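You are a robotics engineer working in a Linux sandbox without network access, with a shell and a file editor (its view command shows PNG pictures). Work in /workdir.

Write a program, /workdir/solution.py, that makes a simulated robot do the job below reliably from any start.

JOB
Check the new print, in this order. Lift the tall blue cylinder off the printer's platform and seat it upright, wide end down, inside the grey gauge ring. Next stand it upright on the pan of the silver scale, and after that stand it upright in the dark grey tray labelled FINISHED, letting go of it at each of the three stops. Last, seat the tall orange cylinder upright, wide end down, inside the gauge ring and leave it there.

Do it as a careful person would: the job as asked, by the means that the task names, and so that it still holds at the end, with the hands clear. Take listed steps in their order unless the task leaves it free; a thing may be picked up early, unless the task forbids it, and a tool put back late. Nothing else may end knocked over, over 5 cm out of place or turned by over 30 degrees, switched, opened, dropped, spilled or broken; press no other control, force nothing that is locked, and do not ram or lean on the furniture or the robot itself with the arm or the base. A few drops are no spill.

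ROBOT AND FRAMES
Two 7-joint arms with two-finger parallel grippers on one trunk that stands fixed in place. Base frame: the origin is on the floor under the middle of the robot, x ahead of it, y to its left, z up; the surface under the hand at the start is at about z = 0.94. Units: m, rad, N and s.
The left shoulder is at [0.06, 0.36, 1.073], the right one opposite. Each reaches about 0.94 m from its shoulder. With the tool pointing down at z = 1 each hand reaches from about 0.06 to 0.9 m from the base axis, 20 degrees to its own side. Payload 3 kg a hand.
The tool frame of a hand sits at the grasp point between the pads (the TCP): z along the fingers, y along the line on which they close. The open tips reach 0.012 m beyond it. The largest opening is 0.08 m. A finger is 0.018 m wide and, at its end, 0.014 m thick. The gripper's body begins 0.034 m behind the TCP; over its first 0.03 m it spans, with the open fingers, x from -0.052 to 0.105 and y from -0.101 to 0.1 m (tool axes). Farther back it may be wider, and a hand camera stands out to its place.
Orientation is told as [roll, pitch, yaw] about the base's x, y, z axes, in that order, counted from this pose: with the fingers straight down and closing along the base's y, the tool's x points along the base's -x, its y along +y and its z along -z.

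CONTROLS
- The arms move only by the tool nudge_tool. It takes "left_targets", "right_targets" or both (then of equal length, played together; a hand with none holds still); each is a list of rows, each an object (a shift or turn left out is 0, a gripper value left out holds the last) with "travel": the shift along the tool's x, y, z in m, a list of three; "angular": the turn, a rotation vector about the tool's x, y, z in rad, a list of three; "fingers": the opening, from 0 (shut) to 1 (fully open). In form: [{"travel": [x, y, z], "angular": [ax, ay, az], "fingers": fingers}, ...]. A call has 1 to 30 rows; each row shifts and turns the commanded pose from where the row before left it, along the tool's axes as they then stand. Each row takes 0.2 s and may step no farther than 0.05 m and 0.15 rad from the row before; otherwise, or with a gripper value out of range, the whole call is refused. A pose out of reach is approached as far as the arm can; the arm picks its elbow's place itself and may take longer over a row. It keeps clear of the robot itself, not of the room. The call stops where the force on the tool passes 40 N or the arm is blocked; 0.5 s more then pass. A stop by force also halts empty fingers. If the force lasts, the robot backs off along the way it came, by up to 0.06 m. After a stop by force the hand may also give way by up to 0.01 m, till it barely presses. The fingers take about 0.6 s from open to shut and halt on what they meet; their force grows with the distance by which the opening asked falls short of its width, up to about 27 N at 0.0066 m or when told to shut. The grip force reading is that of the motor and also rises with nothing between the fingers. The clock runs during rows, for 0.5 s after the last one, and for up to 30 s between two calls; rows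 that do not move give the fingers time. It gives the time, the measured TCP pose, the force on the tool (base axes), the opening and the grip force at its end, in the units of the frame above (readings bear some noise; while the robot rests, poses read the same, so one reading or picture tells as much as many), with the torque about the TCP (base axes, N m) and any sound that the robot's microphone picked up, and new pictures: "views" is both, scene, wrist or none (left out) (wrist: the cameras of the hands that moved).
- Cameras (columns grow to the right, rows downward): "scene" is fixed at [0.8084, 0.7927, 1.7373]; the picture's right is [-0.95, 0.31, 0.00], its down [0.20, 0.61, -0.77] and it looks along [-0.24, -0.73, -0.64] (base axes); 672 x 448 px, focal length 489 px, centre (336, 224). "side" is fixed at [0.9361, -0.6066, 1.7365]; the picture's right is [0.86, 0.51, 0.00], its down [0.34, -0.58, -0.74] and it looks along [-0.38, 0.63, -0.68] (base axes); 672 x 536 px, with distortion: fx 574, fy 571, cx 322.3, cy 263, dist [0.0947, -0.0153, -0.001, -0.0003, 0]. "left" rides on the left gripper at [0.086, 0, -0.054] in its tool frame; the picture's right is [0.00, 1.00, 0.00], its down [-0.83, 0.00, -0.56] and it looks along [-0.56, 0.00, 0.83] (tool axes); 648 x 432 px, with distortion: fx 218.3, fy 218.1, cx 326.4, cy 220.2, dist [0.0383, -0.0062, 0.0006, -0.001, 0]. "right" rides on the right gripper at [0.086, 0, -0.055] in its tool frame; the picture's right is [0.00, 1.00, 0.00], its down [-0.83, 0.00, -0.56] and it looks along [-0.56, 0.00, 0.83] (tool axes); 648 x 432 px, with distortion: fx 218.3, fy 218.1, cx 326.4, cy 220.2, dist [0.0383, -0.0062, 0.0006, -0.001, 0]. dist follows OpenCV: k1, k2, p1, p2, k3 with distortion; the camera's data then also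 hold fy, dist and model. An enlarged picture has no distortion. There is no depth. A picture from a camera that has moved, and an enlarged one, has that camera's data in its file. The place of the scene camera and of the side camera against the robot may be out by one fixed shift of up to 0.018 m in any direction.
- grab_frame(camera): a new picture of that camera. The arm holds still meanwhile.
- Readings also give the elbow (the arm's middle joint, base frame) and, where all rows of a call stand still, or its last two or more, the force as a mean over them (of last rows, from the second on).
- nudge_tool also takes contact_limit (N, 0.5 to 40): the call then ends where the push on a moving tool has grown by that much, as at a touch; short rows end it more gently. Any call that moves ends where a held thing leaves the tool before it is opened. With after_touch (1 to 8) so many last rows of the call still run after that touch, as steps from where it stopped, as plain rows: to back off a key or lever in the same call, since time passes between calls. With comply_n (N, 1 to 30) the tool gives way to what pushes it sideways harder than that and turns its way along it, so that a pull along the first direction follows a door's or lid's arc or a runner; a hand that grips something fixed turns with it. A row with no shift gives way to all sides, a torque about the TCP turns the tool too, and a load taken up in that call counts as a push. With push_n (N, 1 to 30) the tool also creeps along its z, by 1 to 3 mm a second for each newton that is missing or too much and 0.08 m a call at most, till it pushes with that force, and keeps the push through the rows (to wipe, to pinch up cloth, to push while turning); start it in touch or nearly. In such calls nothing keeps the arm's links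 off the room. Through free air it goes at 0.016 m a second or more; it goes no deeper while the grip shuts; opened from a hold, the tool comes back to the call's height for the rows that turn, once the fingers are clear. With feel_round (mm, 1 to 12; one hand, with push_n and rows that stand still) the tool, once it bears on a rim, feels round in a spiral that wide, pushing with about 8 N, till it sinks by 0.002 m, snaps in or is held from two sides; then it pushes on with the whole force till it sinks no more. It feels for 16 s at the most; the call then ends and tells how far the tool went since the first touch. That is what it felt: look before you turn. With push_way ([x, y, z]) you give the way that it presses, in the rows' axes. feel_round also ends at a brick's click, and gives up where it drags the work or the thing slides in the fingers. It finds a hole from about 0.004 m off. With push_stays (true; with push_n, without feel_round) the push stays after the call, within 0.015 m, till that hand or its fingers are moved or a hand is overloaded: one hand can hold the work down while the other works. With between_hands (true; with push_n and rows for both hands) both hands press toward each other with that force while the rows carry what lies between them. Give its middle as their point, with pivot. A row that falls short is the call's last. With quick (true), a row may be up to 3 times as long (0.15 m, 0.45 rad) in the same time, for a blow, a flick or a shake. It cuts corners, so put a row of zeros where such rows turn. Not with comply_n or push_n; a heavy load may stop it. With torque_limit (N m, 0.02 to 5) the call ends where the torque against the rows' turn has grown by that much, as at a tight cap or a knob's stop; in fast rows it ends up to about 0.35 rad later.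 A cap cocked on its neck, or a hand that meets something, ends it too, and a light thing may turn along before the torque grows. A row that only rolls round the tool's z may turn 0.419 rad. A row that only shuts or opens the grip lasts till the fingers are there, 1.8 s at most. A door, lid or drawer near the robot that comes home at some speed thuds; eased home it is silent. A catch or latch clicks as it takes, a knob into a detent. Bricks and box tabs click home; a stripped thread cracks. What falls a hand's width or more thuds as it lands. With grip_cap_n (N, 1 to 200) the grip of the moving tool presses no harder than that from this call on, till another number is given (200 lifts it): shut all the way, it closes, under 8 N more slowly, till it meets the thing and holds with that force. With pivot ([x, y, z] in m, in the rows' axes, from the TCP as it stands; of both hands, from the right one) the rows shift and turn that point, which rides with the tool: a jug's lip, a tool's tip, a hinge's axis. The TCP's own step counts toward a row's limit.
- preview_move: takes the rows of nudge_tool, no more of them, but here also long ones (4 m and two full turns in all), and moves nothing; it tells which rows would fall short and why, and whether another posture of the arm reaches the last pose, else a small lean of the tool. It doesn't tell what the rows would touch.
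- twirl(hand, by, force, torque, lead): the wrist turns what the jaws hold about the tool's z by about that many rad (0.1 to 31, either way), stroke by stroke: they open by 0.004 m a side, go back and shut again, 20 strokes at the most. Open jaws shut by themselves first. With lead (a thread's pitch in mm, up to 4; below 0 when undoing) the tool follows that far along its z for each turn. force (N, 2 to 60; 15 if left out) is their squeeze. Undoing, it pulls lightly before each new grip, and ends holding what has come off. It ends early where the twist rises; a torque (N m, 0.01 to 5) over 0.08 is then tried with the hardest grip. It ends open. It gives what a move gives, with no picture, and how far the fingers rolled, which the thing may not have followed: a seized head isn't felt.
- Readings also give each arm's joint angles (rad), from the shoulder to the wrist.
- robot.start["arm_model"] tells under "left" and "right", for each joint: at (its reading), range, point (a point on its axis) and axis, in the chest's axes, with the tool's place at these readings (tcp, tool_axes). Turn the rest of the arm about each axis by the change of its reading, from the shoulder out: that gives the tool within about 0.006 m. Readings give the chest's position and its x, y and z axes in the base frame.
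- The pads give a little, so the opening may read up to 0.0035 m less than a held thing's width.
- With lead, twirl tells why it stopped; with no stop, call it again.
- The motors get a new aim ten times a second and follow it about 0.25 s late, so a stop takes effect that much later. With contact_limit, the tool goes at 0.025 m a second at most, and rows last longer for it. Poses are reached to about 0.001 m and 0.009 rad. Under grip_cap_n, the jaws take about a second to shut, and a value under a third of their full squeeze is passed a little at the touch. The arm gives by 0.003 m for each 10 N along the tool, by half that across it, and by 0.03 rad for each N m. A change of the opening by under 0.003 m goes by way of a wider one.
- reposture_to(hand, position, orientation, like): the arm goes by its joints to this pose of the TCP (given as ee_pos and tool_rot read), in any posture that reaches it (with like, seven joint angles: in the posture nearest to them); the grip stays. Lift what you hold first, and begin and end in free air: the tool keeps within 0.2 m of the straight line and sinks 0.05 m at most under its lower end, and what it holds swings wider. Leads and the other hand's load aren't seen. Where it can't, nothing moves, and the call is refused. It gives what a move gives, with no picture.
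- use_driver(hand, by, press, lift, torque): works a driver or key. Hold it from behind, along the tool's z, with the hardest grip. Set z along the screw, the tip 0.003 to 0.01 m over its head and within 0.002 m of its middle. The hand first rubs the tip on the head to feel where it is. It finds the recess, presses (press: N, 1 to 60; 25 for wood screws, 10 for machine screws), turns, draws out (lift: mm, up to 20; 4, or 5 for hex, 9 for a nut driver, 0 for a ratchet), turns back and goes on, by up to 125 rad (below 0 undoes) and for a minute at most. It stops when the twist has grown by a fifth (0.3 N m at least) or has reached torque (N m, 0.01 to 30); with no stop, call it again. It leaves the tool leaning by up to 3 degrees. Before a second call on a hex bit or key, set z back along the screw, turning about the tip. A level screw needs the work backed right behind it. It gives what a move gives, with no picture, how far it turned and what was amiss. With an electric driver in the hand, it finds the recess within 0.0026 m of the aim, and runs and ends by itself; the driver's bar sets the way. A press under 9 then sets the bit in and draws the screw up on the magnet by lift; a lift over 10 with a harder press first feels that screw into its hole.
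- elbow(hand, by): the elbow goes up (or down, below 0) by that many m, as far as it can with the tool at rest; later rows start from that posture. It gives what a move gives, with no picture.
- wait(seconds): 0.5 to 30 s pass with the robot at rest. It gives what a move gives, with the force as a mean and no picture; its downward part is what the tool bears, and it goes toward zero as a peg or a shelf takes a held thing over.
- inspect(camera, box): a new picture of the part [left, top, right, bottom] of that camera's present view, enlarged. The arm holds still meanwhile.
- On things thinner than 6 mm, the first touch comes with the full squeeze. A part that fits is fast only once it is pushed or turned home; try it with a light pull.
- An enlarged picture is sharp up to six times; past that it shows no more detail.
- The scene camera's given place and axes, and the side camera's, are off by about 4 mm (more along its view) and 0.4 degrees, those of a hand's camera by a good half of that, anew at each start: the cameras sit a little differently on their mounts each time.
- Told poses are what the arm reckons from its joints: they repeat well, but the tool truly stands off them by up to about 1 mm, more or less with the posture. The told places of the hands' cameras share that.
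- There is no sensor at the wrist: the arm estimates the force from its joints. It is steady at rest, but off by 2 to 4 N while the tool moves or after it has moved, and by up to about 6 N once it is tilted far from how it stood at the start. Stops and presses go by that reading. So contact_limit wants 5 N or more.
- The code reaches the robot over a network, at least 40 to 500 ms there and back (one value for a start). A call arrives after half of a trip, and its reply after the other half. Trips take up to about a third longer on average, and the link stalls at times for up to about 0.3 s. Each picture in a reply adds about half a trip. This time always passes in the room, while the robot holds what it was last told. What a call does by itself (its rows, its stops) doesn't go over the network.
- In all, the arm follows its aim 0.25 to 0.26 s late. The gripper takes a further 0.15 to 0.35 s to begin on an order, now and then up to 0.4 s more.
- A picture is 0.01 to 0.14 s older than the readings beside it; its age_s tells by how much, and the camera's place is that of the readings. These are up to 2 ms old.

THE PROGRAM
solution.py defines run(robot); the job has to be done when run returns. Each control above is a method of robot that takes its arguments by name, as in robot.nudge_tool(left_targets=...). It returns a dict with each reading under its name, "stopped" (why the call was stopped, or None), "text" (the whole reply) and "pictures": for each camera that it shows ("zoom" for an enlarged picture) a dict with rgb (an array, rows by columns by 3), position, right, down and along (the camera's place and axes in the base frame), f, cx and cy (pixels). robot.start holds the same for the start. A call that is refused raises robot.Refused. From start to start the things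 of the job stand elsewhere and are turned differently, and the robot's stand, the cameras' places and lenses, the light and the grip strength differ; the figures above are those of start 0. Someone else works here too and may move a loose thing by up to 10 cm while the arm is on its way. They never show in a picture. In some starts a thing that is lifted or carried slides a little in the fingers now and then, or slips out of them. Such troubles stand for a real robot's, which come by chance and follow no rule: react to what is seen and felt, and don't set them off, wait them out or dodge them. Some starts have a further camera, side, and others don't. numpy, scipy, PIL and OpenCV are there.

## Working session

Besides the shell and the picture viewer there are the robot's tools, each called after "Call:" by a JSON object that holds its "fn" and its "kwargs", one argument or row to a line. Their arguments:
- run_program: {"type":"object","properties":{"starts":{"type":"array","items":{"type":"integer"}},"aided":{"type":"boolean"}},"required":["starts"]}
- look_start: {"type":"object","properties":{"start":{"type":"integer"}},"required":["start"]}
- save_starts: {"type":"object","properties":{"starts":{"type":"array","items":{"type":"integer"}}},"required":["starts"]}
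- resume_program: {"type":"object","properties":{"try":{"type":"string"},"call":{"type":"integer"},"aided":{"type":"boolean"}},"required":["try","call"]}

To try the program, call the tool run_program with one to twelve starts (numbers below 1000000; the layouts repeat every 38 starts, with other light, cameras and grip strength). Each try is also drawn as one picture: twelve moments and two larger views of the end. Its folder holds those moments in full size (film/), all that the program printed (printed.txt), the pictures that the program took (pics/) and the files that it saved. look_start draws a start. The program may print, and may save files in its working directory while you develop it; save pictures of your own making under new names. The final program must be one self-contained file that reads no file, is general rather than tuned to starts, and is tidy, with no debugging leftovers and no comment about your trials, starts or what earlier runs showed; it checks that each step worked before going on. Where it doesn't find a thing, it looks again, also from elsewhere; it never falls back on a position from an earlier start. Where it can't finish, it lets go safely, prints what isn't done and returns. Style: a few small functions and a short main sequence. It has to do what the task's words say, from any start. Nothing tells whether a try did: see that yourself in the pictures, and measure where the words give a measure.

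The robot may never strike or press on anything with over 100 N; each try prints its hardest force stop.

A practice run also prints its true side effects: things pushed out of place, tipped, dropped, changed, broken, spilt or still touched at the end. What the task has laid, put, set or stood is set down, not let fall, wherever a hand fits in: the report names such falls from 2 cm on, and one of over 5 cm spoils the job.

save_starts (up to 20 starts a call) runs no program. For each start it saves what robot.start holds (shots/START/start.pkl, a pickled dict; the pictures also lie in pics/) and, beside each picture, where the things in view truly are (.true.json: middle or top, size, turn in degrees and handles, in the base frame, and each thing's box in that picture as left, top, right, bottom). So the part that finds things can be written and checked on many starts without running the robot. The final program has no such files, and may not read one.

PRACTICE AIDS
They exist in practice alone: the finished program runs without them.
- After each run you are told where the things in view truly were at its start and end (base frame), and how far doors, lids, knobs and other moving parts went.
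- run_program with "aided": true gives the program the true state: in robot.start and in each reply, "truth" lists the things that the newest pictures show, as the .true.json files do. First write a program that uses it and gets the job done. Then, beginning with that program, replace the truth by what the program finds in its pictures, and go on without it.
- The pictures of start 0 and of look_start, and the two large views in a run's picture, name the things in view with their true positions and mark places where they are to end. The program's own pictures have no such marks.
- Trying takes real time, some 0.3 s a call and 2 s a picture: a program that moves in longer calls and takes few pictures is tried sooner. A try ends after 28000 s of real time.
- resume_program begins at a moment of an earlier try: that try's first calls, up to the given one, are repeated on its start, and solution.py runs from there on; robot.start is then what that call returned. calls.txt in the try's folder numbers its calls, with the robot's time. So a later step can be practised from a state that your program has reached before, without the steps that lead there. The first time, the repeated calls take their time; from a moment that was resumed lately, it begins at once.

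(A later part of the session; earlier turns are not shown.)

```bash
cd /workdir && ls -la . dev && cat dev/p_head.py && cat dev/p_vision.py
```

```text
.:
total 100
drwxr-xr-x  8 agent agent 4096 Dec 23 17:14 .
drwxr-xr-x 22 root  root  4096 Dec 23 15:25 ..
-rw-r--r--  1 agent agent  568 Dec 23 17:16 c1.txt
-rw-r--r--  1 agent agent  566 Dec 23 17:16 c2.txt
-rw-r--r--  1 agent agent  599 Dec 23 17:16 cal_1.0.pkl
-rw-r--r--  1 agent agent  599 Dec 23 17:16 cal_2.2.pkl
-rw-r--r--  1 agent agent 3764 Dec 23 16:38 calib.py
-rw-r--r--  1 agent agent 2585 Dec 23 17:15 calib2.py
-rw-r--r--  1 agent agent 1127 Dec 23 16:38 colstat.py
drwxr-xr-x  2 agent agent 4096 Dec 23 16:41 dev
-rw-r--r--  1 agent agent 1224 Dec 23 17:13 ev2.py
-rw-r--r--  1 agent agent 1154 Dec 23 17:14 ev3.py
-rw-r--r--  1 agent agent 1203 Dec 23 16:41 evalv.py
-rw-r--r--  1 agent agent  859 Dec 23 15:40 k2.py
-rw-r--r--  1 agent agent 1480 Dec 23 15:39 kin.py
drwxr-xr-x  2 agent agent 4096 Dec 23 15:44 mine
-rw-r--r--  1 agent agent  693 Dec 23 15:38 mont.py
drwxr-xr-x  2 agent agent 4096 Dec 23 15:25 pics
drwxr-xr-x 12 agent agent 4096 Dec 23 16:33 runs
drwxr-xr-x 30 agent agent 4096 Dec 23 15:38 shots
-rw-r--r--  1 agent agent 5264 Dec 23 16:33 solution.py
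drwxr-xr-x  3 agent agent 4096 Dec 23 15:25 start0
-rw-r--r--  1 agent agent  727 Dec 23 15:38 summ.py

dev:
total 48
drwxr-xr-x 2 agent agent  4096 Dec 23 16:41 .
drwxr-xr-x 8 agent agent  4096 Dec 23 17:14 ..
-rw-r--r-- 1 agent agent  1360 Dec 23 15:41 e1.py
-rw-r--r-- 1 agent agent  1120 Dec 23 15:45 e2.py
-rw-r--r-- 1 agent agent  1256 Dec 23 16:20 e3.py
-rw-r--r-- 1 agent agent  1934 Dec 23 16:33 e4.py
-rw-r--r-- 1 agent agent  3330 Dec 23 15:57 lib0.py
-rw-r--r-- 1 agent agent  1353 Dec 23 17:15 p_head.py
-rw-r--r-- 1 agent agent 12864 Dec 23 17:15 p_vision.py
"""Check a print: blue cylinder to gauge ring, scale and tray, then orange cylinder to the ring.

Things are found by fitting their known shapes to the pictures. A pose is a 4 x 4 matrix in the
base frame. A cylinder's pose lies in the middle of its foot, with z along its axis and x pointing
away from the hand that takes it.
"""
import itertools

import cv2
import numpy as np
from scipy.ndimage import map_coordinates
from scipy.optimize import least_squares
from scipy.spatial.transform import Rotation

TABLE = 0.94
BENCH = np.array([[0.12, -0.55], [1.10, 0.65]])  # corners of the area that is searched

# The cylinder is two convex parts, each given as circles (radius, height).
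FOOT_R, STEM_R, HEIGHT = 0.0316, 0.016, 0.138
CYLINDER = ([(FOOT_R, 0.0), (FOOT_R, 0.012), (STEM_R, 0.0495)],
            [(STEM_R, 0.0495), (STEM_R, 0.1315), (0.0123, HEIGHT)])
COLOURS = {"blue": ((90, 100, 20), (110, 255, 255)), "orange": ((4, 135, 45), (17, 255, 255))}

BORE_R, RING_R = 0.032, 0.047
RING_EDGES = ([(BORE_R, -0.0003)], [(0.0448, 0.0), (RING_R, -0.0022)])  # bore and bevelled outside
RIM = {"ring": 0.024, "scale": 0.018, "tray": 0.035}  # heights over the table
FLOOR = {"ring": 0.006, "scale": 0.018, "tray": 0.004}
BOXES = {"scale": (0.22, 0.17), "tray": (0.196, 0.136)}
DISPLAY_AT, PAN_AT = 0.086, -0.018  # along the scale, from its middle


# ---------------------------------------------------------------- geometry

def frame(point=(0, 0, 0), yaw=0.0, pitch=0.0):
    """The pose at a point, turned about z and then about its own y (degrees)."""
    pose = np.eye(4)
    pose[:3, :3] = Rotation.from_euler("ZY", [yaw, pitch], degrees=True).as_matrix()
    pose[:3, 3] = point
    return pose


def apply(pose, points):
    return np.asarray(points, float) @ pose[:3, :3].T + pose[:3, 3]


def circles(rings, count=48):
    """Points on circles (radius, height) round the z axis."""
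    angle = np.linspace(0, 2 * np.pi, count, endpoint=False)
    return np.vstack([np.c_[r * np.cos(angle), r * np.sin(angle), np.full(count, h)] for r, h in rings])


def bearing(vector):
    return np.degrees(np.arctan2(vector[1], vector[0]))


def lean(pose):
    """The angle between a pose's z axis and the vertical, in degrees."""
    return np.degrees(np.arccos(np.clip(pose[2, 2], -1, 1)))


def normals(loop):
    """Unit normals of a closed line in a plane."""
    along = np.roll(loop, -1, 0) - np.roll(loop, 1, 0)
    return along[:, 1::-1] * [1, -1] / (np.linalg.norm(along, axis=1, keepdims=True) + 1e-12)


def resample(loop, count):
    """Evenly spaced points on a closed line."""
    loop = np.vstack([loop, loop[:1]])
    way = np.r_[0, np.cumsum(np.linalg.norm(np.diff(loop, axis=0), axis=1))]
    return np.c_[tuple(np.interp(np.arange(count) * way[-1] / count, way, axis) for axis in loop.T)]


# ---------------------------------------------------------------- pictures

def project(pic, points):
    """The pixels at which points show; points behind the camera land far outside."""
    offset = points - pic["position"]
    depth = np.maximum(offset @ pic["along"], 1e-4)
    x, y = offset @ pic["right"] / depth, offset @ pic["down"] / depth
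    k1, k2, p1, p2, k3 = pic.get("dist", np.zeros(5))
    r2 = np.minimum(x * x + y * y, 4.0)
    gain = 1 + r2 * (k1 + r2 * (k2 + r2 * k3))
    u = x * gain + 2 * p1 * np.clip(x * y, -2, 2) + p2 * (r2 + 2 * np.minimum(x * x, 4))
    v = y * gain + 2 * p2 * np.clip(x * y, -2, 2) + p1 * (r2 + 2 * np.minimum(y * y, 4))
    return np.stack([pic["cx"] + pic["f"] * u, pic["cy"] + pic.get("fy", pic["f"]) * v], -1)


def ray(pic, pixel):
    """The line of sight through a pixel, scaled to unit depth (distortion left aside)."""
    x, y = (pixel - np.array([pic["cx"], pic["cy"]])) / pic["f"]
    return pic["along"] + x * pic["right"] + y * pic["down"]


def at_height(pic, pixel, z):
    sight = ray(pic, pixel)
    return pic["position"] + sight * (z - pic["position"][2]) / min(sight[2], -0.01)


def within(pic, pixels, margin=3):
    size = np.array(pic["rgb"].shape[1::-1])
    return np.all((pixels >= margin) & (pixels < size - margin), axis=-1)


def snap(pic, pixels, across, reach):
    """Move each pixel along its normal to the strongest colour edge within reach."""
    steps = np.arange(-reach, reach + 0.01, 0.25)
    line = pixels[:, None] + steps[:, None] * across[:, None]
    image = cv2.GaussianBlur(pic["rgb"].astype(np.float32), (0, 0), 1)
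    colours = np.stack([map_coordinates(image[..., c], line[..., ::-1].T, mode="nearest") for c in range(3)])
    strength = np.linalg.norm(np.gradient(colours, axis=1), axis=0)
    return line[np.arange(len(line)), strength.argmax(0)]


def hull(pic, points):
    pixels = project(pic, points)
    return pixels[cv2.convexHull(pixels.astype(np.float32), returnPoints=False)[:, 0]]


def outside(polygon, pixels):
    """How far pixels lie outside a convex polygon (below 0: inside)."""
    side = np.roll(polygon, -1, 0) - polygon
    normal = side[:, ::-1] * [1, -1] / (np.linalg.norm(side, axis=1, keepdims=True) + 1e-12)
    return (pixels @ normal.T - (polygon * normal).sum(1)).max(1)


# ---------------------------------------------------------------- finding cylinders

PARTS = [circles(part) for part in CYLINDER]


def blobs(pic, colour):
    """The outlines of the largest patches of a colour."""
    hsv = cv2.cvtColor(cv2.GaussianBlur(pic["rgb"], (0, 0), 0.8), cv2.COLOR_RGB2HSV)
    glints = np.ones((2 * int(pic["f"] / 110) + 1,) * 2)
    mask = cv2.morphologyEx(cv2.inRange(hsv, *COLOURS[colour]), cv2.MORPH_CLOSE, glints)
    found, _ = cv2.findContours(mask, cv2.RETR_EXTERNAL, cv2.CHAIN_APPROX_NONE)
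    return sorted((c[:, 0] for c in found if cv2.contourArea(c) > 150), key=cv2.contourArea)[::-1][:8]


def overlap(pic, blob, pose):
    """Intersection over union of a patch and the silhouette of a cylinder at that pose."""
    seen, model = np.zeros((2,) + pic["rgb"].shape[:2], np.uint8)
    cv2.fillPoly(seen, [blob], 1)
    for part in PARTS:
        corners = np.clip(hull(pic, apply(pose, part)), -5000, 5000)
        cv2.fillPoly(model, [corners.round().astype(np.int32)], 1)
    return (seen & model).sum() / (seen | model).sum()


def gaps(pic, pose, pixels):
    """How far pixels lie outside the silhouette of a cylinder at that pose."""
    return np.minimum(*(outside(hull(pic, apply(pose, part)), pixels) for part in PARTS))


def fit_cylinder(pic, edge, guess, give, noise):
    """The cylinder pose whose silhouette follows edge pixels; give (rad) is how freely it may tilt."""
    edge = edge[within(pic, edge)]

    def posed(change):
        step = frame(change[:3] + [0, 0, HEIGHT / 2])
        step[:3, :3] = Rotation.from_rotvec([*change[3:], 0]).as_matrix()
        return guess @ step @ frame((0, 0, -HEIGHT / 2))

    fit = least_squares(lambda c: np.r_[gaps(pic, posed(c), edge), np.repeat(c[3:] / give, 8)], np.zeros(5),
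                        loss="soft_l1" if noise > 1 else "cauchy", f_scale=noise, x_scale=[1, 1, 1, 15, 15],
                        ftol=1e-4, max_nfev=30)
    return posed(fit.x)


def guesses(pic, blob):
    """Rough poses for a patch, each with its freedom to tilt: standing, and lying either way round."""
    middle = blob.mean(0)
    sight = ray(pic, middle)
    depth = pic["f"] * np.sqrt(0.0048 * np.linalg.norm(sight) / cv2.contourArea(blob))
    yield frame(pic["position"] + sight * depth - [0, 0, HEIGHT / 2]), 0.01
    spread = (blob - middle) @ np.linalg.svd(blob - middle, full_matrices=False)[2][0]
    ends = [at_height(pic, blob[i], TABLE + 0.025) for i in (spread.argmin(), spread.argmax())]
    if 0.07 < np.linalg.norm(ends[0] - ends[1]) < 0.22:
        for foot, top in (ends, ends[::-1]):
            yield frame((foot + top) / 2, bearing(top - foot), 96) @ frame((0, 0, -HEIGHT / 2)), 0.1


def at_rest(pose, colour):
    """Whether a cylinder can be there: on the bench, or for the blue one on the printer's platform."""
    lowest = apply(pose, np.vstack(PARTS))[:, 2].min() - TABLE
    on_bench = np.all((pose[:2, 3] > BENCH[0]) & (pose[:2, 3] < BENCH[1]))
    return on_bench and -0.035 < lowest < (0.16 if colour == "blue" else 0.05)


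def find_cylinder(pic, colour):
    """The pose of the cylinder of that colour in a picture, or None."""
    best, found = 0.7, None
    for blob in blobs(pic, colour):
        for guess, give in guesses(pic, blob):
            pose = fit_cylinder(pic, resample(blob, 120), guess, give, 1.5)
            score = overlap(pic, blob, pose) - (0.03 if lean(pose) > 20 else 0)
            in_view = within(pic, project(pic, apply(pose, np.vstack(PARTS)))).mean()
            if score > best and in_view > 0.6 and at_rest(pose, colour):
                best, found = score, pose
    return found


def refit_cylinder(pic, colour, guess):
    """The exact pose of a cylinder that is expected near a pose, or None."""
    blob = max(blobs(pic, colour), key=lambda b: overlap(pic, b, guess), default=None)
    if blob is None or overlap(pic, blob, guess) < 0.2:
        return None
    pose = fit_cylinder(pic, resample(blob, 200), guess, 0.3, 1.5)
    for reach in (5, 2.5):
        loops = [resample(hull(pic, apply(pose, part)), 150) for part in PARTS]
        pixels, across = np.vstack(loops), np.vstack([normals(loop) for loop in loops])
        shown = gaps(pic, pose, pixels) > -0.5
        pose = fit_cylinder(pic, snap(pic, pixels[shown], across[shown], reach), pose, 0.3, reach / 5)
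    return pose if overlap(pic, blob, pose) > 0.7 else None


# ---------------------------------------------------------------- finding ring, scale and tray

CELL = 0.0025  # size of a pixel in the view from above


def outlines(name):
    """The closed edges on top of a flat thing, round its middle."""
    if name == "ring":
        return [circles([(r, 0)], 60) for r in (BORE_R, RING_R - 0.001)]
    corners = np.array([[1, 1, 0], [-1, 1, 0], [-1, -1, 0], [1, -1, 0], [1, 1, 0]]) * [*BOXES[name], 0] / 2
    return [np.vstack([np.linspace(a, b, 50)[4:-4] for a, b in zip(corners, corners[1:])])]


def edge_map(pic, z):
    """Edges as seen from above at a height: unit vectors at twice their angle, faded where weak."""
    x, y = np.meshgrid(*(np.arange(lo, hi, CELL) for lo, hi in BENCH.T))
    pixels = project(pic, np.dstack([x, y, np.full_like(x, z)])).astype(np.float32)
    view = cv2.remap(np.log(pic["rgb"] + np.float32(20)), pixels, None, cv2.INTER_LINEAR,
                     borderMode=cv2.BORDER_REPLICATE)
    gy, gx = np.gradient(cv2.GaussianBlur(view, (0, 0), 0.8), axis=(0, 1))
    doubled = np.dstack([(gx * gx - gy * gy).mean(2), (2 * gx * gy).mean(2)])
    fade = within(pic, pixels) / ((gx * gx + gy * gy).mean(2) + 0.015 ** 2)
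    return (doubled * fade[..., None]).astype(np.float32)


def matches(edges, name, yaw):
    """For each place, how well the thing's outline, turned by yaw, lies on the edges."""
    loops = [apply(frame(yaw=yaw), loop) for loop in outlines(name)]
    nx, ny = np.vstack([normals(loop) for loop in loops]).T
    cells = (np.vstack(loops)[:, :2] / CELL).round().astype(int)
    half = np.abs(cells).max()
    kernel = np.zeros((2 * half + 1, 2 * half + 1, 2), np.float32)
    np.add.at(kernel, (cells[:, 1] + half, cells[:, 0] + half), np.c_[nx * nx - ny * ny, 2 * nx * ny])
    return sum(cv2.filter2D(edges[..., c], -1, kernel[..., c], borderType=cv2.BORDER_CONSTANT)
               for c in range(2)) / len(cells)


def colour_at(pic, pose, points):
    """The median colour at points given in a thing's frame."""
    pixels = project(pic, apply(pose, points))
    pixels = pixels[within(pic, pixels)].astype(int)
    return np.median(pic["rgb"][pixels[:, 1], pixels[:, 0]], axis=0) + 1 if len(pixels) else np.ones(3)


def display_green(pic, pose):
    """How green the place of the scale's display is."""
    r, g, b = colour_at(pic, pose, circles([(0.004, 0), (0.008, 0)]) * [1, 3, 1] + [DISPLAY_AT, 0, 0])
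    return g / np.sqrt(r * b)


def looks_like(pic, name, pose):
    """Whether the colours within an outline suit the thing."""
    face = colour_at(pic, pose, circles([(0.039 if name == "ring" else 0.05, 0)]))
    table = colour_at(pic, pose, circles([(0.07 if name == "ring" else 0.15, -RIM[name])]))
    shade, blueness = face.mean() / table.mean(), face[2] / face[0] * table[0] / table[2]
    if name == "scale":
        return shade > 0.45 and display_green(pic, pose) > 1.04
    return (0.4 < shade < 1 and 1.03 < blueness < 1.6) if name == "ring" else (shade < 0.85 and blueness > 1.2)


def find_flat(pic, name):
    """The pose of the top of the ring, scale or tray in a picture, or None."""
    edges = edge_map(pic, TABLE + RIM[name])
    peaks = []
    for yaw in [0] if name == "ring" else range(0, 180, 2):
        score = matches(edges, name, yaw)
        rows, columns = np.nonzero((score > 0.5) & (score == cv2.dilate(score, np.ones((9, 9)))))
        peaks += [(score[r, c], *(BENCH[0] + CELL * np.array([c, r])), yaw) for r, c in zip(rows, columns)]
    for score, x, y, yaw in sorted(peaks, reverse=True):
        both = [frame((x, y, TABLE + RIM[name]), yaw + turn) for turn in (0, 180)]
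        pose = max(both, key=lambda p: display_green(pic, p))
        if looks_like(pic, name, pose):
            return pose
    return None


def refit_ring(pic, guess):
    """The exact pose of the ring's rim in an enlarged picture, or None."""
    parts = [circles(edge, 90) for edge in RING_EDGES]
    centre = guess[:3, 3]
    per_metre = pic["f"] / ((centre - pic["position"]) @ pic["along"])
    for reach in (0.006, 0.003, 0.0012):
        loops = [hull(pic, part + centre) for part in parts]
        edges = [snap(pic, loop, normals(loop), reach * per_metre) for loop in loops]
        edges = [edge[within(pic, edge)] for edge in edges]
        if min(map(len, edges)) < 30:
            return None
        fit = least_squares(lambda c: np.concatenate([outside(hull(pic, part + c), edge) / per_metre
                                                      for part, edge in zip(parts, edges)]),
                            centre, loss="cauchy", f_scale=reach / 4, gtol=None)
        centre = fit.x
    return frame(centre) if np.mean(np.abs(fit.fun) < 0.0004) > 0.55 else None
```

```bash
cd /workdir && cat dev/lib0.py && cat dev/e3.py && cat kin.py && cat evalv.py && ls runs
```

```text
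import numpy as np, cv2, time
from scipy.spatial.transform import Rotation as Rot, Slerp
np.set_printoptions(precision=4,suppress=True)
R0=np.diag([-1.,1,-1])
def ori(yaw=0,tilt=0,spin=0):
    return Rot.from_euler('ZY',[np.radians(yaw),-np.radians(tilt)]).as_matrix()@R0@Rot.from_euler('z',np.radians(spin)).as_matrix()
class Arm:
    def __init__(s,robot,hand):
        s.robot=robot; s.hand=hand; s.last=robot.start
    def pose(s,r=None):
        r=r or s.last
        return np.array(r[s.hand+'_ee_pos']),Rot.from_euler('xyz',r[s.hand+'_tool_rot']).as_matrix()@R0
    def rows(s,p,R,step=0.04,astep=0.12,fingers=None):
        p0,Ra=s.pose(); p=np.array(p,float); R=Ra if R is None else R
        rv=Rot.from_matrix(Ra.T@R).as_rotvec()
        n=int(max(1,np.ceil(np.linalg.norm(p-p0)/step),np.ceil(np.linalg.norm(rv)/astep)))
        out=[]
        for i in range(n):
            Ri=Ra@Rot.from_rotvec(rv*i/n).as_matrix()
            row={'travel':(Ri.T@(p-p0)/n).tolist(),'angular':(rv/n).tolist()}
            if fingers is not None: row['fingers']=fingers
            out.append(row)
        return out
    def nudge(s,rows,**k):
        for i in range(0,len(rows),30):
            s.last=s.robot.nudge_tool(**{s.hand+'_targets':rows[i:i+30]},**k)
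        return s.last
    def go(s,p,R=None,step=0.04,astep=0.12,fingers=None,**k):
        R=s.pose()[1] if R is None else R
        r=s.nudge(s.rows(p,R,step,astep,fingers),**k)
        q,Q=s.pose()
        print('go',np.array(p),'err mm',(q-p)*1e3,'rot',np.degrees(Rot.from_matrix(Q@R.T).as_rotvec()),'F',r[s.hand+'_wrist_force'],'w',r[s.hand+'_gripper_width'],'q',r[s.hand+'_joint angles'],r['stopped'],'t',r['time_s'])
        return r
    def grip(s,f,**k):
        r=s.nudge([{'fingers':f}],**k); print('grip',r['text']); return r
def project(pic,P):
    d=np.atleast_2d(P)-pic['position']
    x=d@pic['right']/(d@pic['along']); y=d@pic['down']/(d@pic['along'])
    if 'dist' in pic:
        k1,k2,p1,p2,k3=pic['dist']; r2=x*x+y*y; k=1+k1*r2+k2*r2**2+k3*r2**3
        x,y=x*k+2*p1*x*y+p2*(r2+2*x*x),y*k+p1*(r2+2*y*y)+2*p2*x*y
    return np.c_[pic['cx']+pic['f']*x,pic['cy']+pic.get('fy',pic['f'])*y]
def zoom(robot,pic,cam,c,half):
    pts=np.array(c)+np.array([[a,b,d] for a in(-1,1) for b in(-1,1) for d in(-1,1)])*half
    uv=project(pic,pts); h,w=pic['rgb'].shape[:2]
    box=[int(max(0,uv[:,0].min())),int(max(0,uv[:,1].min())),int(min(w,uv[:,0].max())),int(min(h,uv[:,1].max()))]
    r=robot.inspect(camera=cam,box=box); z=r['pictures']['zoom']
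    print('zoom',cam,box,{k:(v if k!='rgb' else v.shape) for k,v in z.items()})
    return z
def truth(r):
    T={}
    for t in r['truth'] if isinstance(r['truth'],list) else r['truth']['things']:
        if t['name']=='cylinder': T['blue' if t['centre'][0]>0.75 else 'orange']=np.array(t['centre'])-[0,0,.069]
        elif 'top' in t: T[t['name']]=np.array(t['top'])
    return T
def path_rows(a,poses,step=0.002,astep=0.03):
    p0,Ra=a.pose(); out=[]
    for p,R in poses:
        rv=Rot.from_matrix(Ra.T@R).as_rotvec()
        n=int(max(1,np.ceil(np.linalg.norm(p-p0)/step),np.ceil(np.linalg.norm(rv)/astep)))
        for i in range(n):
            Ri=Ra@Rot.from_rotvec(rv*i/n).as_matrix()
            out.append({'travel':(Ri.T@(p-p0)/n).tolist(),'angular':(rv/n).tolist()})
        p0,Ra=p,R
    return out
def state(a):
    r=a.robot.grab_frame(camera='scene'); o={}
    for t in r['truth']:
        if t['name']=='cylinder' and abs(t['centre'][1]+.03)<.1: o['cyl']=(t['centre'],t['tilt'])
        if t['name']=='gauge ring' and 'top' in t: o['ring']=t['top']
    return o
def run(robot):
    a=Arm(robot,'right'); R=ori(10,52); e=np.array([np.cos(.1745),np.sin(.1745),0]); ez=np.array([0,0,1.]); side=np.cross(ez,e)
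    def tool(c,along,depth,th):
        T=Rot.from_rotvec(side*np.radians(th)).as_matrix()
        L=c+e*(0.0315+along)+ez*(0.018-depth)
        foot=L-T@e*0.0315
        return foot+T@ez*0.1102,T@R
    for off in [(0,0),(0.002,0),(-0.002,0),(0,0.002),(0,-0.002),(0.003,0.002),(-0.003,-0.003),(0,0.004),(-0.004,0.001),(0.003,-0.004)]:
        s=state(a); print('=== off',off,s)
        c=np.array(s['ring'])+[off[0],off[1],0]; c[2]=0.946
        a.nudge(path_rows(a,[tool(c,-0.006,-0.008,12)],0.01,0.06))
        r=a.nudge(path_rows(a,[tool(c,-0.006,0.003,12),tool(c,0.003,0.003,12),tool(c,0.005,0.003,0),tool(c,0.005,0.021,0)],0.002,0.03),contact_limit=6)
        print(r['right_ee_pos'],r['right_wrist_force'],r['time_s'],(r['stopped'] or '')[:20],state(a))
        p,Q=a.pose()
        a.nudge(path_rows(a,[(p*[1,1,0]+[0,0,1.085],Q)],0.005))
import pickle,numpy as np
from scipy.spatial.transform import Rotation as Rot
from scipy.optimize import least_squares
d=pickle.load(open('/workdir/shots/0/start.pkl','rb'))
CH=np.array([0,0,1.073])
def fk(hand,q,model=d['arm_model']):
    m=model[hand]; R=np.eye(3); t=np.zeros(3); pts=[]
    for a,p,dq in zip(m['axis'],m['point'],np.array(q)-m['at']):
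        a=np.array(a);a=a/np.linalg.norm(a);p=np.array(p)
        pts.append(R@p+t+CH)
        Ri=Rot.from_rotvec(a*dq).as_matrix()
        t=t+R@(p-Ri@p); R=R@Ri
    return R@np.array(m['tcp'])+t+CH, R@np.array(m['tool_axes']).T, pts
def ori(yaw,tilt,spin=0):
    return Rot.from_euler('ZY',[yaw,-tilt]).as_matrix()@np.diag([-1.,1,-1])@Rot.from_euler('z',spin).as_matrix()
def ik(hand,p,R,q0=None):
    m=d['arm_model'][hand]; lo,hi=np.array(m['range']).T
    q0=np.array(m['at'] if q0 is None else q0)
    def f(q):
        a,b,_=fk(hand,q)
        return np.r_[a-p,0.2*Rot.from_matrix(b@R.T).as_rotvec(),0.0005*(q-q0)]
    r=least_squares(f,np.clip(q0,lo+.021,hi-.021),bounds=(lo+.02,hi-.02))
    return r.x,np.linalg.norm(r.fun[:6])
if __name__=='__main__':
    np.set_printoptions(precision=2,suppress=True)
    for p in [(0.96,-0.167,1.15),(0.96,-0.217,1.15),(0.96,-0.217,1.18),(0.91,-0.217,1.15),(0.81,-0.217,1.15)]:
        for tilt in (45,50,55,60,70,80):
            for yaw in (0,10):
                q,e=ik('right',np.array(p),ori(np.radians(yaw),np.radians(tilt)))
                print(p,tilt,yaw,q,round(e,4))
import pickle,numpy as np,time
exec(open('dev/p_head.py').read()+open('dev/p_vision.py').read())
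from calib import shifted
np.set_printoptions(precision=1,suppress=True,linewidth=150)
for run,ring,blue,orange,M,th in[('009_start0',(.63,-.03,.964),(.96,-.217,1.044),(.424,.256,.94),([-0.17,2.31,-1.07,5.93,-3.13,3.9],[2.43,-0.45,0.41,-1.88,-0.82,2.96]),[-0.45,-0.68,-1.52,-1.24,-1.6,-0.96,-0.58,-0.42,0.61]),('009_start9',(.53,-.03,.964),(.86,-.217,1.044),(.374,.208,.94),([-1.58,3.21,0.71,-0.64,0.01,0.82],[3.45,0.34,-3.25,-4.08,8.62,-2.5]),[0.02,-0.83,-0.54,-0.47,-0.5,0.1,-0.01,-0.46,0.57])]:
    for d in pickle.load(open(f'runs/{run}/views.pkl','rb')):
        pic=shifted(d,np.array(M[d['hand']=='left'])); T=np.array(dict(ring=ring,blue=blue,orange=orange)[d['name']]); t=time.time()
        g=find_flat(d['wide'],'ring') if d['name']=='ring' else find_cylinder(d['wide'],d['name'])
        if g is None: print(d['name'],'coarse none'); continue
        t=time.time()-t
        p=refit_ring(pic,g) if d['name']=='ring' else refit_cylinder(pic,d['name'],g)
        print(d['hand'][0],d['name'],'coarse',(g[:3,3]-T)*1e3,'%.1fs'%t,'fine',None if p is None else ((p[:3,3]-T)*1e3,np.degrees(p[:2,2])))
002_start1
004_start0
005_start0
006_start0
007_start0
008_start0
008_start2
008_start9
009_start0
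009_start9
```

```bash
cd /workdir && cat calib.py calib2.py c1.txt c2.txt; cat mont.py summ.py; cat dev/e4.py; cat shots/3/pics/*scene.true.json | head -c 3000; ls shots/3/pics
```

```text
import pickle,cv2,numpy as np,sys
sys.path.insert(0,'dev')
from lib0 import project,truth
from scipy.optimize import least_squares
from scipy.ndimage import map_coordinates
from scipy.spatial.transform import Rotation as Rot
np.set_printoptions(precision=2,suppress=True,linewidth=150)
def mask(rgb,c):
    hsv=cv2.cvtColor(cv2.GaussianBlur(rgb,(0,0),1),cv2.COLOR_RGB2HSV)
    lo,hi={'blue':((90,105,25),(112,255,255)),'orange':((4,135,45),(18,255,255))}[c]
    return cv2.inRange(hsv,lo,hi)
def snap(rgb,pts,nrm,reach):
    s=np.arange(-reach,reach+.01,.25); q=pts[:,None]+s[None,:,None]*nrm[:,None]
    im=cv2.GaussianBlur(rgb.astype(np.float32),(0,0),1)
    prof=np.stack([map_coordinates(im[...,k],[q[...,1],q[...,0]],order=3,mode='nearest') for k in range(3)],-1)
    g=np.linalg.norm(np.gradient(prof,axis=1),axis=2)
    return q[np.arange(len(q)),g.argmax(1)]
def edges(rgb,c):
    m=mask(rgb,c); cs,_=cv2.findContours(m,cv2.RETR_EXTERNAL,cv2.CHAIN_APPROX_NONE)
    k=max(cs,key=cv2.contourArea)[:,0].astype(float); t=np.roll(k,-4,0)-np.roll(k,4,0); n=t[:,::-1]*[1,-1]; n/=np.linalg.norm(n,axis=1)[:,None]+1e-9
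    return snap(rgb,k[::3],n[::3],3)
A=np.linspace(0,2*np.pi,72,endpoint=False)
def outside(pic,foot,parts,pts):
    out=[]
    for part in parts:
        P=np.vstack([np.c_[r*np.cos(A),r*np.sin(A),A*0+h] for r,h in part])+foot
        uv=project(pic,P); H=uv[cv2.convexHull(uv.astype(np.float32),returnPoints=False)[:,0]]
        t=np.roll(H,-1,0)-H; n=t[:,::-1]*[1,-1]/np.linalg.norm(t,axis=1)[:,None]
        out.append((pts@n.T-(H*n).sum(1)).max(1))
    return np.min(out,0)
def shifted(d,m):
    p,R=d['tool']; pic=dict(d['zoom']); Q=R@Rot.from_rotvec(m[3:]*1e-3).as_matrix()@R.T
    pic['position']=pic['position']+R@m[:3]*1e-3
    for k in('right','down','along'): pic[k]=Q@pic[k]
    return pic
def circle(pic,c,r): return project(pic,c+np.c_[r*np.cos(A),r*np.sin(A),A*0])
def onplane(pic,uv,z):
    d=(uv[:,:1]-pic['cx'])/pic['f']*pic['right']+(uv[:,1:]-pic['cy'])/pic['f']*pic['down']+pic['along']
    return pic['position']+d*((z-pic['position'][2])/d[:,2:])
if __name__=='__main__':
  for run,ring,blue,orange in[('009_start0',(.63,-.03,.964),(.96,-.217,1.044),(.424,.256,.94)),('009_start9',(.53,-.03,.964),(.86,-.217,1.044),(.374,.208,.94))]:
    D=pickle.load(open(f'runs/{run}/views.pkl','rb')); ring=np.array(ring)
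    for d in D:
        if d['name']!='ring': d['e']=edges(d['zoom']['rgb'],d['name'])
    def parts(s): s=s*1e-3; return [[(s[0],0),(s[0],s[1]),(s[2],s[3])],[(s[2],s[3]),(s[2],s[4]),(s[5],s[6])]]
    x=np.r_[31.5,8,16.5,50,132,12,138,32.3,46.6,np.zeros(21)]
    def res(x):
        o=[x[9:21]/np.tile([3,3,3,4,4,4],2)*.3,x[21:]/1.]
        for d in D:
            pic=shifted(d,x[9:15] if d['hand']=='right' else x[15:21])
            if d['name']=='ring':
                c=ring+x[21:24]*1e-3
                for e,r in zip(d['e'],x[7:9]): o.append((np.linalg.norm(onplane(pic,e,c[2])-c,axis=1)*1e3-r)*3)
            else: o.append(outside(pic,np.array(blue)+x[24:27]*1e-3 if d['name']=='blue' else np.array(orange)+x[27:30]*1e-3,parts(x),d['e']))
        return np.concatenate(o)
    for reach in (20,8,4):
        for d in D:
            if d['name']=='ring':
                pic=shifted(d,x[9:15] if d['hand']=='right' else x[15:21]); d['e']=[]
                for r in x[7:9]*1e-3:
                    a=circle(pic,ring+x[21:24]*1e-3,r); t=np.roll(a,-1,0)-np.roll(a,1,0); n=t[:,::-1]*[1,-1]/np.linalg.norm(t,axis=1)[:,None]
                    d['e'].append(snap(pic['rgb'],a,n,reach))
        r=least_squares(res,x,loss='cauchy',f_scale=reach/4,diff_step=None,max_nfev=25); x=r.x
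    print(run,'shape',x[:7],'ring r',x[7:9],'\n  mounts',x[9:15],x[15:21],'\n  things',x[21:],'med res',np.median(abs(r.fun)))
import pickle,numpy as np,sys
exec(open('dev/p_head.py').read()+open('dev/p_vision.py').read())
from calib import shifted
np.set_printoptions(precision=2,suppress=True,linewidth=170)
gam=float(sys.argv[1])
S=[('009_start0',(.63,-.03,.964),(.96,-.217,1.044),(.424,.256,.94)),('009_start9',(.53,-.03,.964),(.86,-.217,1.044),(.374,.208,.94))]
D=[]
for k,(run,ring,blue,orange) in enumerate(S):
    for d in pickle.load(open(f'runs/{run}/views.pkl','rb')):
        d['T']=np.array(dict(ring=ring,blue=blue,orange=orange)[d['name']]); d['m']=14+k*21+(d['hand']=='left')*6; d['t']=14+k*21+12+3*['ring','blue','orange'].index(d['name'])
        z=d['zoom']; d['lin']=dict(z,rgb=255*(z['rgb']/255.)**gam)
        if d['name']!='ring':
            pose=refit_cylinder(z,d['name'],frame(d['T'])); L=[resample(hull(z,apply(pose,p)),120) for p in PARTS]; px=np.vstack(L); n=np.vstack([normals(l) for l in L]); m=gaps(z,pose,px)>-.5
            d['e']=snap(d['lin'],px[m],n[m],3.5)
        D.append(d)
def cparts(x): s=x*1e-3; return [circles([(s[0],0),(s[0],s[1]),(s[7],s[8]),(s[2],s[3])]),circles([(s[2],s[3]),(s[9],s[4]),(s[5],s[6])])]
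def rparts(x): s=x*1e-3; return [circles([(s[10],-.0003)],90),circles([(s[11],0)],90)]
x0=np.r_[31.6,12,16,50,132,12.3,138,24,31,16,32.2,44.5,47,2,np.zeros(42)]; x=x0.copy()
sig=np.r_[np.full(14,3.),np.tile(np.r_[np.tile([10,10,10,15,15,15],2),np.full(9,.3)],2)]
def res(x):
    o=[(x-x0)/sig]; C=cparts(x); Rr=rparts(x)
    for d in D:
        pic=shifted(d,x[d['m']:d['m']+6]); T=d['T']+x[d['t']:d['t']+3]*1e-3
        if d['name']=='ring': o+= [outside(hull(pic,p+T),e) for p,e in zip(Rr,d['e'])]
        else: o.append(np.minimum(*[outside(hull(pic,p+T),d['e']) for p in C]))
    return np.concatenate(o)
for reach in (22,8,4):
    for d in D:
        if d['name']=='ring':
            pic=shifted(d,x[d['m']:d['m']+6]); T=d['T']+x[d['t']:d['t']+3]*1e-3
            d['e']=[snap(d['lin'],h,normals(h),reach) for h in [hull(pic,p+T) for p in rparts(x)]]
    r=least_squares(res,x,loss='cauchy',f_scale=reach/6,max_nfev=14,x_scale='jac'); x=r.x
print('gamma',gam,'cyl',x[:10],'ring',x[10:14],'med',np.median(abs(r.fun)))
for k in (0,1): print(x[14+k*21:35+k*21])
PARTS=cparts(x); tl=[]
for d in D:
    if d['name']!='ring':
        pic=shifted(d,x[d['m']:d['m']+6]); T=d['T']+x[d['t']:d['t']+3]*1e-3; b=blobs(pic,d['name'])[0]
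        p=fit_cylinder(pic,d['e'],frame(T),0.3,0.5); tl.append(np.r_[(p[:3,3]-T)*1e3,np.degrees(p[:2,2])])
tl=np.array(tl); print('tilt x',tl[:,3]); print('rms',np.sqrt((tl**2).mean(0)))
pickle.dump(x,open(f'cal_{gam}.pkl','wb'))
gamma 1.0 cyl [ 31.63  11.01  16.39  48.46 131.58  11.8  137.83  23.74  30.48  16.12] ring [31.99 45.24 47.    2.  ] med 0.5173591425171935
[-0.84  2.21 -0.26  4.6  -2.56  1.44  2.97 -0.51  1.19 -1.78 -3.79  2.43 -0.48 -0.52 -1.1  -1.24 -1.45 -0.25 -0.58 -0.47  0.6 ]
[-1.2   3.19  1.07 -0.44 -0.82 -1.86  5.67  0.17 -3.19 -3.95  1.51 -4.08  0.04 -0.66 -0.93 -0.24 -0.69 -0.16  0.01 -0.53  0.08]
tilt x [ 0.57  1.32  1.11  0.15 -0.17  0.59  0.02 -0.55 -0.04 -0.01 -0.08  0.37  1.23  0.68 -0.21 -0.4   0.57 -0.01 -0.5  -0.07 -0.11 -0.01]
rms [0.33 0.17 0.27 0.56 0.09]
gamma 2.2 cyl [ 31.56  11.26  16.4   48.06 131.45  11.84 137.92  23.71  30.42  16.22] ring [32.45 45.37 47.    2.  ] med 0.55497325286467
[-0.77  2.49 -0.14  5.98 -2.06  2.45  2.93 -0.39  1.03 -1.63 -2.86  3.48 -0.45 -0.59 -0.88 -1.08 -1.48 -0.46 -0.58 -0.45  0.57]
[-0.63  3.11  0.99 -0.47 -2.97 -2.67  5.76  0.36 -3.49 -3.89  1.83 -2.89  0.17 -0.63 -0.96 -0.11 -0.73 -0.17 -0.   -0.45  0.11]
tilt x [ 0.34  0.97  0.83  0.63 -0.09  0.54  0.06 -0.55  0.04 -0.02  0.04 -0.01  0.74  0.26  0.16 -0.23  0.31 -0.02 -0.77 -0.06 -0.11  0.08]
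rms [0.35 0.22 0.32 0.43 0.09]
import sys,cv2,numpy as np,os
def mont(files,out,cols=3,w=660):
    ims=[]
    for f in files:
        im=cv2.imread(f) if os.path.exists(f) else np.zeros((448,672,3),np.uint8)
        im=cv2.resize(im,(w,int(im.shape[0]*w/im.shape[1])),interpolation=cv2.INTER_AREA)
        cv2.putText(im,f[-40:],(4,14),0,0.45,(0,255,255),1)
        ims.append(im)
    h=max(i.shape[0] for i in ims)
    ims=[np.pad(i,((0,h-i.shape[0]),(0,0),(0,0))) for i in ims]
    while len(ims)%cols: ims.append(np.zeros_like(ims[0]))
    cv2.imwrite(out,np.vstack([np.hstack(ims[i:i+cols]) for i in range(0,len(ims),cols)]))
if __name__=='__main__':
    mont(sys.argv[4:],sys.argv[1],int(sys.argv[2]),int(sys.argv[3]))
import json,pickle,glob,os
for s in sorted(int(x) for x in os.listdir('shots')):
    d=pickle.load(open(f'shots/{s}/start.pkl','rb'))
    things={}
    for f in glob.glob(f'shots/{s}/pics/*.true.json'):
        for t in json.load(open(f))['things']:
            p=t.get('centre',t.get('top'))
            things[(t['name'],'c' if 'centre' in t else 't',tuple(p))]=t
    print('==',s,list(d['pictures']),d['left_ee_pos'],d['right_ee_pos'],d['chest position'], 'scene',d['pictures']['scene']['position'], 'side', d['pictures'].get('side',{}).get('position'))
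    for k,t in sorted(things.items()):
        if k[0] in('bench scale tare button',): continue
        print('    ',k,t.get('size'),t.get('yaw'),t.get('foot_top_z',''))
import pickle
def run(robot):
    T=truth(robot.start); data=[]
    def shot(a,name,c,half):
        r=robot.grab_frame(camera=a.hand); pic=r['pictures'][a.hand]
        pts=np.array(c)+np.array([[i,j,k] for i in(-1,1) for j in(-1,1) for k in(-1,1)])*half
        uv=project(pic,pts); h,w=pic['rgb'].shape[:2]
        box=[int(max(0,uv[:,0].min())),int(max(0,uv[:,1].min())),int(min(w,uv[:,0].max())),int(min(h,uv[:,1].max()))]
        rz=robot.inspect(camera=a.hand,box=box)
        data.append(dict(name=name,hand=a.hand,wide=pic,zoom=rz['pictures']['zoom'],tool=a.pose(),truth=r['truth']))
    a=Arm(robot,'right'); ring=T['gauge ring']; b=T['blue']; o=T['orange']
    for yaw,tilt,off in [(0,0,(0,0,.2)),(70,0,(0,0,.2)),(-50,0,(0,0,.2)),(30,0,(0,-.06,.17)),(20,25,(0,0,.2)),(20,45,(-.04,-.08,.16))]:
        a.nudge(a.rows(ring+off,ori(yaw,tilt))); shot(a,'ring',ring+[0,0,.01],np.array([.055,.055,.015]))
    for yaw,tilt,back,up in [(8,52,.14,0),(8,52,.08,0),(-10,55,.14,0),(30,55,.14,0),(8,45,.14,0.03),(8,60,.16,0)]:
        R=ori(yaw,tilt); a.nudge(a.rows(b+[0,0,.11+up]-R[:,2]*back,R)); shot(a,'blue',b+[0,0,.07],np.array([.035,.035,.075]))
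    a.nudge(a.rows([.4,-.4,1.35],ori(0,0)))
    a=Arm(robot,'left')
    for yaw,tilt,back in [(0,0,.12),(0,0,.06),(-70,0,.08),(60,0,.08),(-30,25,.1)]:
        R=ori(yaw,tilt); a.nudge(a.rows(o+[0,0,.113]-R[:,2]*back,R)); shot(a,'orange',o+[0,0,.07],np.array([.035,.035,.075]))
    for yaw,tilt,off in [(0,0,(0,0,.2)),(-70,0,(0,0,.2)),(50,0,(0,0,.2)),(-35,25,(0,0,.2))]:
        a.nudge(a.rows(ring+off,ori(yaw,tilt))); shot(a,'ring',ring+[0,0,.01],np.array([.055,.055,.015]))
    pickle.dump(data,open('views.pkl','wb'))
    r=robot.preview_move(left_targets=[{'travel':[-0.6,0,0]},{'travel':[0.3,0,0]}]); print({k:v for k,v in r.items() if k not in('truth',)})
    r=robot.preview_move(left_targets=[{'travel':[0,0,-0.05]}]); print({k:v for k,v in r.items() if k not in('truth',)})
{"time_s": 0.0, "things": [{"name": "cylinder", "centre": [0.86, -0.217, 1.113], "size": [0.063, 0.063, 0.138], "yaw": 90.0, "tilt": 0, "foot_top_z": [1.044, 1.182], "box": [526, 239, 582, 325]}, {"name": "gauge ring", "top": [0.53, -0.03, 0.946], "size": [0.064, 0.064], "yaw": 90.0}, {"name": "bench scale pan", "top": [0.412, -0.2, 0.958], "size": [0.146, 0.14], "yaw": 90.0}, {"name": "finished tray", "top": [0.579, 0.143, 0.944], "size": [0.184, 0.124], "yaw": 177.0}, {"name": "cylinder", "centre": [0.357, -0.005, 1.009], "size": [0.063, 0.063, 0.138], "yaw": -108.0, "tilt": 0, "foot_top_z": [0.94, 1.078], "box": [230, 216, 263, 286]}, {"name": "bench scale", "centre": [0.43, -0.2, 0.949], "size": [0.17, 0.22, 0.018], "yaw": 90.0, "tilt": 0, "foot_top_z": [0.94, 0.958], "box": [209, 307, 347, 395]}, {"name": "bench scale tare button", "centre": [0.516, -0.145, 0.959], "handles": [[0.516, -0.145, 0.961]], "moves": "slides", "axis": [0.0, 0.0, -1.0], "now": -0.0, "shut_open": [0.0, 0.002], "box": [324,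 315, 334, 323]}, {"name": "finished tray", "centre": [0.579, 0.143, 0.957], "size": [0.2, 0.14, 0.035], "yaw": 177.0, "tilt": 0, "foot_top_z": [0.94, 0.975], "box": [306, 193, 401, 244]}, {"name": "glue stick cap", "centre": [0.79, 0.285, 1.022], "size": [0.028, 0.028, 0.028], "yaw": -100.0, "tilt": 0, "foot_top_z": [1.008, 1.036], "box": [432, 148, 445, 164]}, {"name": "cube with shifted layers", "centre": [0.681, 0.277, 0.952], "size": [0.033, 0.027, 0.025], "yaw": 136.0, "tilt": 0, "foot_top_z": [0.94, 0.965], "box": [382, 175, 399, 192]}, {"name": "gauge ring", "centre": [0.53, -0.03, 0.952], "size": [0.094, 0.094, 0.024], "yaw": 90.0, "tilt": 0, "foot_top_z": [0.94, 0.964], "box": [310, 256, 358, 298]}, {"name": "glue stick", "centre": [0.79, 0.285, 0.982], "size": [0.027, 0.027, 0.085], "yaw": -100.0, "tilt": 0, "foot_top_z": [0.94, 1.025], "box": [429, 162, 443, 188]}]}000_left.json
000_left.png
000_left.true.json
000_right.json
000_right.png
000_right.true.json
000_scene.json
000_scene.png
000_scene.true.json
000_side.json
000_side.png
000_side.true.json
```

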